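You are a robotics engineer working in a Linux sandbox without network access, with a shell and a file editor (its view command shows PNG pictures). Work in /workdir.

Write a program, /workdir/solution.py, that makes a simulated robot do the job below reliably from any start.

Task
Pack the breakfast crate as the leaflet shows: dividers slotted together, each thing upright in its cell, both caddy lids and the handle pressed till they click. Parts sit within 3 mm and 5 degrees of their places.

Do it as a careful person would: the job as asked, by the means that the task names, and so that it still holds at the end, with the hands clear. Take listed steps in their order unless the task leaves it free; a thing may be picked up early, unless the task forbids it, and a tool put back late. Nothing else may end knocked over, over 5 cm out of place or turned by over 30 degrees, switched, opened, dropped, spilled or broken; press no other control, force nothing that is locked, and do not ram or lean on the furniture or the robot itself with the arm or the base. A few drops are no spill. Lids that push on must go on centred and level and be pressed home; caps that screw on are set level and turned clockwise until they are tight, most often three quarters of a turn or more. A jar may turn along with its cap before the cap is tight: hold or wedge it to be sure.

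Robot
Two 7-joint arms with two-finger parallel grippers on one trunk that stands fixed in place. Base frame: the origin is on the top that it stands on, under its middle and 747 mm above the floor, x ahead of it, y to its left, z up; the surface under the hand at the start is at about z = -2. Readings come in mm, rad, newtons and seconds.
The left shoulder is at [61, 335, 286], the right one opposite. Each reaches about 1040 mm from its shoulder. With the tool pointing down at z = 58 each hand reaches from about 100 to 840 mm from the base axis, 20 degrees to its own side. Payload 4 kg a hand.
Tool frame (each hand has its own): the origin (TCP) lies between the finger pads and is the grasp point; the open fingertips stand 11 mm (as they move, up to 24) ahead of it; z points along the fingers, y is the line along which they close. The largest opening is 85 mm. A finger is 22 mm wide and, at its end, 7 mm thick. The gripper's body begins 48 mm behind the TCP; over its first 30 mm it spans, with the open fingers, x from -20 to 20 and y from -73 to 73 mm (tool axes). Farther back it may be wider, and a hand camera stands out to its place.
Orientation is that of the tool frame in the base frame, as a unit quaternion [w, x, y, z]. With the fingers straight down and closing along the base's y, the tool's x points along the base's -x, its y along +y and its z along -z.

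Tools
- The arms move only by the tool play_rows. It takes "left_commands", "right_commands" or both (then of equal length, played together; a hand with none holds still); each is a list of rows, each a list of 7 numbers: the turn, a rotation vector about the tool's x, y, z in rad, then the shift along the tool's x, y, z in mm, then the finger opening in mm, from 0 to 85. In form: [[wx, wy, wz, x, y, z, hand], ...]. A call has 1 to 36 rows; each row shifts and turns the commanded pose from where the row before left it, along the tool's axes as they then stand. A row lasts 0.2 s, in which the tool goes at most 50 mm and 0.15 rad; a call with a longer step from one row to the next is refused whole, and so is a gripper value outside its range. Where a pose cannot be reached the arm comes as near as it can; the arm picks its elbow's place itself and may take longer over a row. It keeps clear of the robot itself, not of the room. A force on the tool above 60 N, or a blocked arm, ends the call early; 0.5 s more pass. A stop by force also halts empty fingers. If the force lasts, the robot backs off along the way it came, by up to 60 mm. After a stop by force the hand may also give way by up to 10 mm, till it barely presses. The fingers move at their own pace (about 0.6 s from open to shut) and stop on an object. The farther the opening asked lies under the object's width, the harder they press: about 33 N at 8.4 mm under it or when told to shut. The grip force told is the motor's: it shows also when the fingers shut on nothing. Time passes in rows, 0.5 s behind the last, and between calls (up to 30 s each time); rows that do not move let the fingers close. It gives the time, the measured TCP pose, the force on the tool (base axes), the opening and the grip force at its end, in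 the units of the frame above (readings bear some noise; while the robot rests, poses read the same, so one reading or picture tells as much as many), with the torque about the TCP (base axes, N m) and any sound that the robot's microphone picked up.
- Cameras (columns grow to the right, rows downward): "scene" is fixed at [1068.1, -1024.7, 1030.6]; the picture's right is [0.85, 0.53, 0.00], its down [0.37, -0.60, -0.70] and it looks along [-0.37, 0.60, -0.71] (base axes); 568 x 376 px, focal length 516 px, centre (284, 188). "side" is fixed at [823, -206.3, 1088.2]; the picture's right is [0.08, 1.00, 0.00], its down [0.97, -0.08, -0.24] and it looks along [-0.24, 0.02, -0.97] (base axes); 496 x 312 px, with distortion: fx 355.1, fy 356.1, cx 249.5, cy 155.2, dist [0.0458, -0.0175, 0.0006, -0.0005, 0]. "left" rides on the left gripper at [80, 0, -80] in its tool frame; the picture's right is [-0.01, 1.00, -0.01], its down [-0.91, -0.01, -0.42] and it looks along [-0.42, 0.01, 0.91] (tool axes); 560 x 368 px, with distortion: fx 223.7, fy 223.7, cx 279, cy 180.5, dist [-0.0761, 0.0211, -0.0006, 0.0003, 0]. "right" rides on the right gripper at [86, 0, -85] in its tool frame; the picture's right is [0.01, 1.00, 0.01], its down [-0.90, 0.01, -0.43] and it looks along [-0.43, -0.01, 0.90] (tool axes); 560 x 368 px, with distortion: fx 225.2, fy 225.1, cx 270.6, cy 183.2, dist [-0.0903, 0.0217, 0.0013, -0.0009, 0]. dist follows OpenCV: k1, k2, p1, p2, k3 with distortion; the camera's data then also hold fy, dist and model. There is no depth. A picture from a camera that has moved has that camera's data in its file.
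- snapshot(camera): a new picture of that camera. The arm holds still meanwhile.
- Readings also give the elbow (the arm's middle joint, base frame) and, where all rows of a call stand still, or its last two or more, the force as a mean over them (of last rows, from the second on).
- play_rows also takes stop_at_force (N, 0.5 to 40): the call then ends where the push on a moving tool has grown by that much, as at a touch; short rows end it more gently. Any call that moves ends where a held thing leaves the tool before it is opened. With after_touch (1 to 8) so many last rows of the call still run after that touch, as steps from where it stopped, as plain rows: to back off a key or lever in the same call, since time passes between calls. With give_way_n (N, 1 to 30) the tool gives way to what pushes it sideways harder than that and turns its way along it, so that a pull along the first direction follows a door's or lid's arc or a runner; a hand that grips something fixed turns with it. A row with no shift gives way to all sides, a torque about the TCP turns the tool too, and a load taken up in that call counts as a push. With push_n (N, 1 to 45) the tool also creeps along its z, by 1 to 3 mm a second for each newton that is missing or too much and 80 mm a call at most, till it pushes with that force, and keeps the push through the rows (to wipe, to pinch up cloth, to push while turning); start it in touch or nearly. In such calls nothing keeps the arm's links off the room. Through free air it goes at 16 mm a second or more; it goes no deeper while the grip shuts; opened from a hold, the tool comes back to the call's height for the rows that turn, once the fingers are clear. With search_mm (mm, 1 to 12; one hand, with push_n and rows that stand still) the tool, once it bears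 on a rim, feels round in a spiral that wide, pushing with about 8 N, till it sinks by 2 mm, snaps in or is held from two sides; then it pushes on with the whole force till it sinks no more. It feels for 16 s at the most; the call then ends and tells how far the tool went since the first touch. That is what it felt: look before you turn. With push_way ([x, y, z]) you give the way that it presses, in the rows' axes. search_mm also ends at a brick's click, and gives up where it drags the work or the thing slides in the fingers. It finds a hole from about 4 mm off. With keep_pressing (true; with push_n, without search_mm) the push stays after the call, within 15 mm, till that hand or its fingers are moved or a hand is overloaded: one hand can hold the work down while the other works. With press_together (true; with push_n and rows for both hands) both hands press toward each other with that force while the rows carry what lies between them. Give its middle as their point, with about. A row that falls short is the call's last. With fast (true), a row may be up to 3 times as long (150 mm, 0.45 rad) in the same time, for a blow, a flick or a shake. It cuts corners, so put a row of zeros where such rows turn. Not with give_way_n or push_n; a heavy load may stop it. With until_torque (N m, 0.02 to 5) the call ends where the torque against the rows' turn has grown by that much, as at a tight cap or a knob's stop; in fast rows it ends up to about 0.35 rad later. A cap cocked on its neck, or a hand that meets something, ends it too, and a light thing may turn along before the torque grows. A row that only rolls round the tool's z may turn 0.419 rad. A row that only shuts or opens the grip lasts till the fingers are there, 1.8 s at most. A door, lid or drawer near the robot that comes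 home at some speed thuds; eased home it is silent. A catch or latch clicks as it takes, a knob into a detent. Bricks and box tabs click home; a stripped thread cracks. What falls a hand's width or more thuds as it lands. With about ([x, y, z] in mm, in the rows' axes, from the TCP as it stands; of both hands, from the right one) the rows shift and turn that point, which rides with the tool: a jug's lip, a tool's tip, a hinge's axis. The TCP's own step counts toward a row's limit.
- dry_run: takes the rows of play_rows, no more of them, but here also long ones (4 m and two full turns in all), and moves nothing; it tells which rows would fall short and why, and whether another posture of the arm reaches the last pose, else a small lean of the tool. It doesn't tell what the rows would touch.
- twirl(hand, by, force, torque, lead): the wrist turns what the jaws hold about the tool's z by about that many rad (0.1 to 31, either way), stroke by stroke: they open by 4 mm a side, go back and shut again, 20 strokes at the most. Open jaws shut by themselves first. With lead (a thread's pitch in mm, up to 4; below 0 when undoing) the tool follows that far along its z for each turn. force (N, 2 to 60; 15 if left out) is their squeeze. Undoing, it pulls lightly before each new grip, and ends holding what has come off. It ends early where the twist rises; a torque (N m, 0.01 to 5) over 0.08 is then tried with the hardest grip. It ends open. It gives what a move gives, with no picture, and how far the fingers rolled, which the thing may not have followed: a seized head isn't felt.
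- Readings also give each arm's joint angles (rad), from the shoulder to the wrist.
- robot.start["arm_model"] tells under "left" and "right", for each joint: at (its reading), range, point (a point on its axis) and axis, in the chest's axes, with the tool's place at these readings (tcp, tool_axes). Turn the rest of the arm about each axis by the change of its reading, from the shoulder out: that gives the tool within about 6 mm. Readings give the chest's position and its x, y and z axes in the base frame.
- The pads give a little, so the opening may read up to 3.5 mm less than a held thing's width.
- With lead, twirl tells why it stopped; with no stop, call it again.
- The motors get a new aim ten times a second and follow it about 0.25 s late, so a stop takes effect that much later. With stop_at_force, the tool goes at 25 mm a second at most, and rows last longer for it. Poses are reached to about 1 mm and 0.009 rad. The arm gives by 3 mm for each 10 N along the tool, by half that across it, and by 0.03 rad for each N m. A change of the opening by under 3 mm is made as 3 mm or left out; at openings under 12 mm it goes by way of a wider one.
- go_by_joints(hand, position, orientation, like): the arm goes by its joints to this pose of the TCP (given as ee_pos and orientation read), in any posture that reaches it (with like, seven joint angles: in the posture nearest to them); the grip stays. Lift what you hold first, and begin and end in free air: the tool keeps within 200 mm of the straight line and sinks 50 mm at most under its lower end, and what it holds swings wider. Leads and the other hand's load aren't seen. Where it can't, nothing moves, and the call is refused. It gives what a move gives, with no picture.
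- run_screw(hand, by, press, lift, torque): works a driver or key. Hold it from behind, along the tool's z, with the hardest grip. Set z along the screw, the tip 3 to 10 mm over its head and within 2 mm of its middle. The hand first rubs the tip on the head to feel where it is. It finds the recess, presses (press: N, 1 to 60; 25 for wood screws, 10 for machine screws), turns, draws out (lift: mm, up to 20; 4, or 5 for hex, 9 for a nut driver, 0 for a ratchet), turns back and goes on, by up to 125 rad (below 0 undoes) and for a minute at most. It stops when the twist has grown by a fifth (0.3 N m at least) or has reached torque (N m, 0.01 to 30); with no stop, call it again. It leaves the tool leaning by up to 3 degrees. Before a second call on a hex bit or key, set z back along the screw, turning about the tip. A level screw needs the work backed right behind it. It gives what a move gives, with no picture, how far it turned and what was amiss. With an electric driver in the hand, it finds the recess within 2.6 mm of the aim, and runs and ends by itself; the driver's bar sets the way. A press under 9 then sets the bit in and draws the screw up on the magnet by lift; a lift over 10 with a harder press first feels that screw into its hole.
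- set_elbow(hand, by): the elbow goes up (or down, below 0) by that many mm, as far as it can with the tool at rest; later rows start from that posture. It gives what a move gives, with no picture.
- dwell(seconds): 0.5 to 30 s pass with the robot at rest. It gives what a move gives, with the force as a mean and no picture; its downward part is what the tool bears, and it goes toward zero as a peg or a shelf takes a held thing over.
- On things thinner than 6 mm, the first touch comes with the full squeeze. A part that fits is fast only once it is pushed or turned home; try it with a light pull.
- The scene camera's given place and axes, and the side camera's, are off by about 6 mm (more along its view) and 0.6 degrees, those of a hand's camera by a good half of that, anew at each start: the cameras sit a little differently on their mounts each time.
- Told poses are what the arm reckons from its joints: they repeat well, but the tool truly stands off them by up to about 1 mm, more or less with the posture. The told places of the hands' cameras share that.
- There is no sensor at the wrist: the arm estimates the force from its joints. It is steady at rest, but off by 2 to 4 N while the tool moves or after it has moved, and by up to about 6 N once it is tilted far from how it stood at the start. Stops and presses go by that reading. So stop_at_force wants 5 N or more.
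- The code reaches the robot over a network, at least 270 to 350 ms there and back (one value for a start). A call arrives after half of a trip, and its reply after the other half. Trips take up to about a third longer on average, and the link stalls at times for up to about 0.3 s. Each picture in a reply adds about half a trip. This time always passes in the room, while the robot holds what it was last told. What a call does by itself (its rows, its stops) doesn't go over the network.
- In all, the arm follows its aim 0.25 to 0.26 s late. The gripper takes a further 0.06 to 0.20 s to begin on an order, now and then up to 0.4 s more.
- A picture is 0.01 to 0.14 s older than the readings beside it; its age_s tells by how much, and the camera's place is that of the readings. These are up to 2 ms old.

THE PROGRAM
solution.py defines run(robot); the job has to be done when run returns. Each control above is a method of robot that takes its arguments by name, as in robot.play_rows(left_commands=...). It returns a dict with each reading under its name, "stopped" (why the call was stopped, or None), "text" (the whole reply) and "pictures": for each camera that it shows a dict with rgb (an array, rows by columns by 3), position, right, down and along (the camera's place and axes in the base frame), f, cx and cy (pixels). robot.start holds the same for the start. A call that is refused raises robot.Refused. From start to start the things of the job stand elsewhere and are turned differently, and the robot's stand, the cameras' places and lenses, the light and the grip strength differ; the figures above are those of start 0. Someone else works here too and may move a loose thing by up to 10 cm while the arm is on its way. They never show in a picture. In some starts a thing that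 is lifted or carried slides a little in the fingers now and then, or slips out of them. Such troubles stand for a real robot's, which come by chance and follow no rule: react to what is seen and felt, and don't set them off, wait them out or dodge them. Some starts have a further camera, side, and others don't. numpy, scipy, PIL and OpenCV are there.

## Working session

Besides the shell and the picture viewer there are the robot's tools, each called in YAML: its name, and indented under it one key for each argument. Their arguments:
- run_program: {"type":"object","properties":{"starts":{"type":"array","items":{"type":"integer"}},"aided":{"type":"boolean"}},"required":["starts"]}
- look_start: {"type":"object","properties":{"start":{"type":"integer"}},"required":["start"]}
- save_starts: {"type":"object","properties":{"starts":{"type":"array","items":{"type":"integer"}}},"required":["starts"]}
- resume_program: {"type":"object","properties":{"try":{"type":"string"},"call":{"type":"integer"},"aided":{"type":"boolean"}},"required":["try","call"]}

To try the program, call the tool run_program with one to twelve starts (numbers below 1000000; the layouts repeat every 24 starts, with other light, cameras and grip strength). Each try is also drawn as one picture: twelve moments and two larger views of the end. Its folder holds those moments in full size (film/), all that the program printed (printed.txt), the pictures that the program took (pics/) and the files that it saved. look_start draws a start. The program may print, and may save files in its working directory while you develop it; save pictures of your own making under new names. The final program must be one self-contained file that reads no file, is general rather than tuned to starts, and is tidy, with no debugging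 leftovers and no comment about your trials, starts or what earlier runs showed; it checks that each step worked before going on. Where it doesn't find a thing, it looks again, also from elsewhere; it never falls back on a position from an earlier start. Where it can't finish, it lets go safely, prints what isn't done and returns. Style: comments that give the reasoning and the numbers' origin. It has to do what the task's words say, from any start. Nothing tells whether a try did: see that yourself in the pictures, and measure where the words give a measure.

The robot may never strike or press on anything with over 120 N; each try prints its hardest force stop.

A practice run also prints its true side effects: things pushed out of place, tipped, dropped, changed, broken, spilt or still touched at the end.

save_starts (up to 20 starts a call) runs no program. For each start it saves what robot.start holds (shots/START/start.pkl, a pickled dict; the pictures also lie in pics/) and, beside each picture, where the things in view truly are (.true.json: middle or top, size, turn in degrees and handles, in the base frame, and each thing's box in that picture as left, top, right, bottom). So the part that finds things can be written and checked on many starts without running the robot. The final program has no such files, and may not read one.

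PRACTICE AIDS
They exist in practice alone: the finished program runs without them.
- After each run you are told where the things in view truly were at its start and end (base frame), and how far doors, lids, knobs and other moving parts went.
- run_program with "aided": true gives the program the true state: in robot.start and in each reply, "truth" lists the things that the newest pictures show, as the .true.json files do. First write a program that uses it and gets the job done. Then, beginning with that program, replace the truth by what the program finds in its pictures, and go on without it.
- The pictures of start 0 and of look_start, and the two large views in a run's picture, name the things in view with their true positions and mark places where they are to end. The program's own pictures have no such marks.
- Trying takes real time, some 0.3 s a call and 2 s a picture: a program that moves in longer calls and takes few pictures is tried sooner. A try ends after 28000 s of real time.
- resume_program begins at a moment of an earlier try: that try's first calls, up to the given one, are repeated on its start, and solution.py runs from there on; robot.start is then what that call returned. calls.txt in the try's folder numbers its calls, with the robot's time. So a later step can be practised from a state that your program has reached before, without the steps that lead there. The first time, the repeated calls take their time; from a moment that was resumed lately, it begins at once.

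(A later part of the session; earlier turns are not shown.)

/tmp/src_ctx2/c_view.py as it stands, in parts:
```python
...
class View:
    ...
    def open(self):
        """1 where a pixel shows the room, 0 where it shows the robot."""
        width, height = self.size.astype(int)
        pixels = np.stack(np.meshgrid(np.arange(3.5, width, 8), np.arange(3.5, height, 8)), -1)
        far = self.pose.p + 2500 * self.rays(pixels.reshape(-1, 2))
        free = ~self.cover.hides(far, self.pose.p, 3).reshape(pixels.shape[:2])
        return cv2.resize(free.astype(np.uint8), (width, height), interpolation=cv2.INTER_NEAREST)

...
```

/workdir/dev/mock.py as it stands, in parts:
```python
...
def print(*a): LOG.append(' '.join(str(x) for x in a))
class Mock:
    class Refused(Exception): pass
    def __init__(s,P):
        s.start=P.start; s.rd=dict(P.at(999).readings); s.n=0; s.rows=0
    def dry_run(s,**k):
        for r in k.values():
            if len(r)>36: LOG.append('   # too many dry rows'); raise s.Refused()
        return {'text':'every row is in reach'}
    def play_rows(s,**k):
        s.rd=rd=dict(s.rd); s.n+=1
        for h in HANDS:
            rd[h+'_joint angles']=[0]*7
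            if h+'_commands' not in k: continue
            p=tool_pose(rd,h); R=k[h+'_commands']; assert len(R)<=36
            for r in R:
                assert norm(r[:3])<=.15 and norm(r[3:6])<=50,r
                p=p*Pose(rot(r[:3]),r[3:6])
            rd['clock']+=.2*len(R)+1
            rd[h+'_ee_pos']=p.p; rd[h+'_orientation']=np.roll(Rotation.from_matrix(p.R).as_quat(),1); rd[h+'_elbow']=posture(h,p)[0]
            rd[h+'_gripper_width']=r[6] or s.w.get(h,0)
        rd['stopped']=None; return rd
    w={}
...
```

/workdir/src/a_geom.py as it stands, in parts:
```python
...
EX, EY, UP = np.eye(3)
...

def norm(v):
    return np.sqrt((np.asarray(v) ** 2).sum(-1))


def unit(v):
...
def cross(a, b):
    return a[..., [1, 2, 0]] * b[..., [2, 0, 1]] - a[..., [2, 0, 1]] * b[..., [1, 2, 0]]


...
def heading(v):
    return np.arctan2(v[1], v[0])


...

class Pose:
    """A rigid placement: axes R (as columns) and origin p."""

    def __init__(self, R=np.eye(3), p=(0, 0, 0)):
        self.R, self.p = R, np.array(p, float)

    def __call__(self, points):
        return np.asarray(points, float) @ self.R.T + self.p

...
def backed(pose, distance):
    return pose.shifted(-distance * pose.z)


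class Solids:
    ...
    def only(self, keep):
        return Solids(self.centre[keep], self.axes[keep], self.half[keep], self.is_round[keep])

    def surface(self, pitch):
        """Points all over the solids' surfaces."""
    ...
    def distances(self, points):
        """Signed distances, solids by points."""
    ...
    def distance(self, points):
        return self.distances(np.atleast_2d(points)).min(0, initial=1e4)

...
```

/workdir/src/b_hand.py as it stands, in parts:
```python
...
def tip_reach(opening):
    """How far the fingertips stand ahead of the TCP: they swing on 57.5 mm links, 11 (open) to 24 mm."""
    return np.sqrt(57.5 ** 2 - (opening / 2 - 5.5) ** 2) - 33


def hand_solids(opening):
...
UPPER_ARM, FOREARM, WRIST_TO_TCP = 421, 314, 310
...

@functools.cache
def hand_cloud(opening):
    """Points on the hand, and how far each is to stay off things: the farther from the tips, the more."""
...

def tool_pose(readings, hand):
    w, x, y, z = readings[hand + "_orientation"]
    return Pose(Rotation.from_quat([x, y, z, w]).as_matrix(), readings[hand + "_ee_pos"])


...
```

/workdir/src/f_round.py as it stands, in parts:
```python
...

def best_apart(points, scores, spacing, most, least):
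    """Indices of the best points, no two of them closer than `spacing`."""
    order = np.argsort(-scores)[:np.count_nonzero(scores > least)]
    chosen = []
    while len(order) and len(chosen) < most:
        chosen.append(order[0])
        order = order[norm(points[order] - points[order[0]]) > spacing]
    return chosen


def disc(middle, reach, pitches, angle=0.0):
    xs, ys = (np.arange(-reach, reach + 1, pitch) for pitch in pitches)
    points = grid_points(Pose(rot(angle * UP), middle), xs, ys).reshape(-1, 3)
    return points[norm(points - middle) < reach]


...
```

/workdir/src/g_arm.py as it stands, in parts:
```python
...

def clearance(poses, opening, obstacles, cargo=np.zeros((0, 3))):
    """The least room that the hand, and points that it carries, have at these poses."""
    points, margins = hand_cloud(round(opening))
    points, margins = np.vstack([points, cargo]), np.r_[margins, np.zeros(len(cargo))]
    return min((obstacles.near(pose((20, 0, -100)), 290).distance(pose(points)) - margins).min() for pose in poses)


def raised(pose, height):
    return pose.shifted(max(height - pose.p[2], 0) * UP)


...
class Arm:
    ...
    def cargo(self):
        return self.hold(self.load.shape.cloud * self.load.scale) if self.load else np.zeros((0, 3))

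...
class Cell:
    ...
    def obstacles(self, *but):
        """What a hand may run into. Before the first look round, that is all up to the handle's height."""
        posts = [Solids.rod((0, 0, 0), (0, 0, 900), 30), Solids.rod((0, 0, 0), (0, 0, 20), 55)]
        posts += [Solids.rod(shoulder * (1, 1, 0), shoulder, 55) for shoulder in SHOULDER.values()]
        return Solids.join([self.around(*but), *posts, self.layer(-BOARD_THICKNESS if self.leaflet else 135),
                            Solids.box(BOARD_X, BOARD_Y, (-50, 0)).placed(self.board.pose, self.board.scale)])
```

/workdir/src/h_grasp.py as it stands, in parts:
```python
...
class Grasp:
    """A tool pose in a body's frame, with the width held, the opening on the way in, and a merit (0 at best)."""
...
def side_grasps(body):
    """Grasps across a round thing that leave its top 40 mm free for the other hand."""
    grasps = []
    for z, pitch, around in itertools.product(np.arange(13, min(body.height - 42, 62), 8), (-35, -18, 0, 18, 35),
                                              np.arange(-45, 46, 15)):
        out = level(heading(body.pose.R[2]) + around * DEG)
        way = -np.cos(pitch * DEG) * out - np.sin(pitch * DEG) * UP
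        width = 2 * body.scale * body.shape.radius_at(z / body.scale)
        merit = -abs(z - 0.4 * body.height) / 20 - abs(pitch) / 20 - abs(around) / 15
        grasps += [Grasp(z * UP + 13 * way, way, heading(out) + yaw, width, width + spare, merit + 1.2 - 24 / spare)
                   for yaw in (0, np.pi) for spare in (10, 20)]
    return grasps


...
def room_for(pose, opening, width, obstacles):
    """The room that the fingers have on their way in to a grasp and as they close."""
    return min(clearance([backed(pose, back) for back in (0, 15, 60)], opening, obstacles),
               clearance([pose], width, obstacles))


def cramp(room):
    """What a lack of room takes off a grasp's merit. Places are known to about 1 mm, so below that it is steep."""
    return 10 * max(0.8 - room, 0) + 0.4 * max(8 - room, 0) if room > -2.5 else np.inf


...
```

```bash
cd /workdir && python - <<'EOF'
def sub(path, old, new):
    s=open(path).read(); assert old in s,(path,old); open(path,'w').write(s.replace(old,new))
sub('dev/mock.py',"class Mock:","import L; L.print=print\nclass Mock:")
sub('src/a_geom.py','''def norm(v):
    return np.sqrt((np.asarray(v) ** 2).sum(-1))
''','''def norm(v):
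    v = np.asarray(v)
    return np.sqrt(v @ v if v.ndim == 1 else (v * v).sum(-1))
''')
sub('src/a_geom.py','''    return a[..., [1, 2, 0]] * b[..., [2, 0, 1]] - a[..., [2, 0, 1]] * b[..., [1, 2, 0]]
''','''    (ax, ay, az), (bx, by, bz) = a.T, b.T
    return np.array([ay * bz - az * by, az * bx - ax * bz, ax * by - ay * bx]).T
''')
f='src/b_hand.py'
s=open(f).read()
a=s.index('@functools.cache\ndef hand_cloud'); b=s.index('def tool_pose')
s=s[:a]+'''PATCH = 16


@functools.cache
def hand_cloud(opening):
    """Points on the hand, and how far each is to stay off things: the farther from the tips, the more.

    For speed they are sorted into patches: also given are the patches' middles, and each point's patch.
    """
    solids = hand_solids(opening)
    fingers = solids.centre[:, 2] > tip_reach(opening) - 30
    points = np.vstack([solids.only(fingers).surface(3.5), solids.only(~fingers).surface(12)])
    margins = np.r_[np.clip((-points[:, 2] - 10) / 15, 0, 6), 50, 55, 70, 80]
    points = np.vstack([points, [(0, 0, -z) for z in np.linspace(220, WRIST_TO_TCP, 4)]])
    middles = best_apart(points, 1 + margins, PATCH, len(points), 0)
    return points, margins, middles, norm(points[:, None] - points[middles]).argmin(1)


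def clearance(poses, opening, obstacles, cargo=()):
    """The least room that the hand, and points that it carries, have at these poses; 40 mm at the most."""
    points, margins, middles, patch = hand_cloud(round(opening))
    room = 40.0
    for pose in poses:
        near = obstacles.near(pose((20, 0, -120)), 320)
        rough = near.distances(pose(points[middles])) - margins[middles]
        room = rough.min(initial=room)
        close = rough < room + PATCH
        if close.any():
            some = close.any(0)[patch]
            room = (near.only(close.any(1)).distance(pose(points[some])) - margins[some]).min(initial=room)
        if len(cargo):
            room = near.near(pose(cargo[::20]), room + 60).distance(pose(cargo)).min(initial=room)
    return room


'''+s[b:]
open(f,'w').write(s)
f='src/g_arm.py'
s=open(f).read()
a=s.index('def clearance'); b=s.index('def raised')
open(f,'w').write(s[:a]+s[b:])
f='src/f_round.py'
s=open(f).read()
a=s.index('def best_apart'); b=s.index('def disc')
ba=s[a:b]; open(f,'w').write(s[:a]+s[b:])
sub('src/a_geom.py','class Pose:',ba+'class Pose:')
sub('src/h_grasp.py','''        grasps += [Grasp(z * UP + 13 * way, way, heading(out) + yaw, width, width + spare, merit + 1.2 - 24 / spare)
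                   for yaw in (0, np.pi) for spare in (10, 20)]''','''        grasps += [Grasp(z * UP + past * way, way, heading(out) + yaw, width, width + spare, merit + 1.2 - 24 / spare)
                   for yaw in (0, np.pi) for past, spare in ((13, 20), (13, 10), (5, 6))]''')
sub('src/h_grasp.py','room > -2.5','room > -6')
sub('src/h_grasp.py','''    return min(clearance([backed(pose, back) for back in (0, 15, 60)], opening, obstacles),
               clearance([pose], width, obstacles))''','''    room = clearance([pose], width, obstacles)
    return room if room < -6 else min(room, clearance([backed(pose, back) for back in (0, 15, 60)], opening, obstacles))''')
EOF
cd dev; python -m cProfile -s cumtime mock.py - 011_start40 2>&1 | head -64 | cut -c1-170
```

```text
== 011_start40 calls 397 clock 891 cpu 39 undone []
  merit -5.6 {'handle': np.float64(0.0), 'short divider 1': np.float64(0.0), 'short divider 2': np.float64(0.0), 'short divider 3': np.float64(0.0)}
  pick long divider 1 left -5.6 room 3.0 11 [ 0.  0. 64.] [503. 335.  71.] [-0. -0. -1.]
  merit -49.8 {'handle': np.float64(49.8), 'short divider 1': np.float64(0.0), 'short divider 2': np.float64(0.0), 'short divider 3': np.float64(0.0)}
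  meet -8.8 [ -40. -273.  202.] [ 0.2   0.81 -0.55] [ 0.2  -0.81 -0.55] room 23.7
   no way right [527. -80. 190.] [-0.45  0.15 -0.88]
orange juice: it is hard to get at, and waits
  merit -12.1 {'tea': np.float64(0.0), 'biscuits': np.float64(1.3)}
  pick orange juice right -12.1 room 0.5 49 [ 4. 17. 13.] [ 564. -415.   38.] [-0.26  0.02 -0.97]
  meet -8.6 [  50. -273.  202.] [-0.25  0.43 -0.87] [ 0.43 -0.75 -0.5 ] room 40.0
   no way right [282. -22. 261.] [ 0.28  0.05 -0.96]
   no way right [283. -43. 257.] [ 0.26  0.36 -0.9 ]
  meet -8.7 [ -40. -273.  202.] [ 0.2   0.81 -0.55] [ 0.2  -0.81 -0.55] room 16.2
  meet -8.8 [  50. -273.  202.] [-0.25  0.43 -0.87] [ 0.43 -0.75 -0.5 ] room 18.2
   no way right [618. -36. 219.] [-0.31  0.6  -0.74]
         11975756 function calls (11957957 primitive calls) in 39.729 seconds

   Ordered by: cumulative time

   ncalls  tottime  percall  cumtime  percall filename:lineno(function)
    408/1    0.007    0.000   39.731   39.731 {built-in method builtins.exec}
        1    0.001    0.001   39.731   39.731 mock.py:1(<module>)
        1    0.000    0.000   38.765   38.765 j_job.py:333(pack)
       21    0.020    0.001   38.764    1.846 j_job.py:319(advance)
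       21    0.001    0.000   23.314    1.110 j_job.py:34(fetch)
       41    0.016    0.000   15.573    0.380 j_job.py:31(best_merit)
       62    0.258    0.004   14.756    0.238 j_job.py:13(grasp_choices)
    15256    2.379    0.000   13.613    0.001 b_hand.py:56(clearance)
      310    0.062    0.000   13.281    0.043 g_arm.py:74(best_first)
    39710    0.168    0.000   12.046    0.000 h_grasp.py:62(effort)
   103966    2.897    0.000   11.061    0.000 g_arm.py:13(posture)
     7400    0.048    0.000   10.999    0.001 h_grasp.py:51(room_for)
       43    0.014    0.000   10.292    0.239 j_job.py:181(attend)
    82330    0.452    0.000    9.996    0.000 g_arm.py:27(strain)
    70502    4.940    0.000    7.779    0.000 a_geom.py:171(distances)
       21    0.010    0.000    7.520    0.358 j_job.py:52(pick)
     5871    0.020    0.000    7.117    0.001 j_job.py:25(deduction)
       20    0.005    0.000    6.163    0.308 j_job.py:220(put)
  186/185    0.000    0.000    5.665    0.031 {built-in method builtins.next}
        4    0.240    0.060    4.730    1.182 j_job.py:106(hand_over)
       43    0.142    0.003    4.680    0.109 j_job.py:203(watch)
       23    0.003    0.000    4.465    0.194 j_job.py:261(stand_over)
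  1108053    3.521    0.000    4.179    0.000 a_geom.py:22(norm)
     1312    0.028    0.000    4.124    0.003 j_job.py:186(deduction)
       20    0.002    0.000    3.929    0.196 j_job.py:296(check)
      105    0.003    0.000    3.908    0.037 g_arm.py:218(travel)
      206    0.012    0.000    3.307    0.016 g_arm.py:192(ways_to)
   499862    1.637    0.000    3.288    0.000 a_geom.py:27(unit)
   293435    0.384    0.000    3.202    0.000 a_geom.py:36(rot)
      148    0.001    0.000    3.040    0.021 h_grasp.py:47(grasps_of)
    75344    1.957    0.000    2.936    0.000 a_geom.py:166(_local)
   293435    2.722    0.000    2.722    0.000 {Rodrigues}
    37764    0.142    0.000    2.634    0.000 h_grasp.py:10(__init__)
      435    0.006    0.000    2.628    0.006 g_arm.py:199(clear)
       24    0.286    0.012    2.604    0.109 h_grasp.py:33(side_grasps)
       69    0.001    0.000    2.560    0.037 g_arm.py:257(reach)
   466082    1.960    0.000    2.359    0.000 a_geom.py:31(cross)
    37766    0.338    0.000    2.337    0.000 g_arm.py:8(tool_axes)
    26615    0.157    0.000    2.285    0.000 a_geom.py:184(near)
       43    0.005    0.000    2.132    0.050 g_arm.py:270(take_post)
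       57    0.005    0.000    2.092    0.037 __init__.py:1(<module>)
   170524    0.667    0.000    1.961    0.000 a_geom.py:56(angle_between)
    44170    0.172    0.000    1.913    0.000 a_geom.py:60(turn_onto)
    18179    0.067    0.000    1.727    0.000 a_geom.py:181(distance)
```

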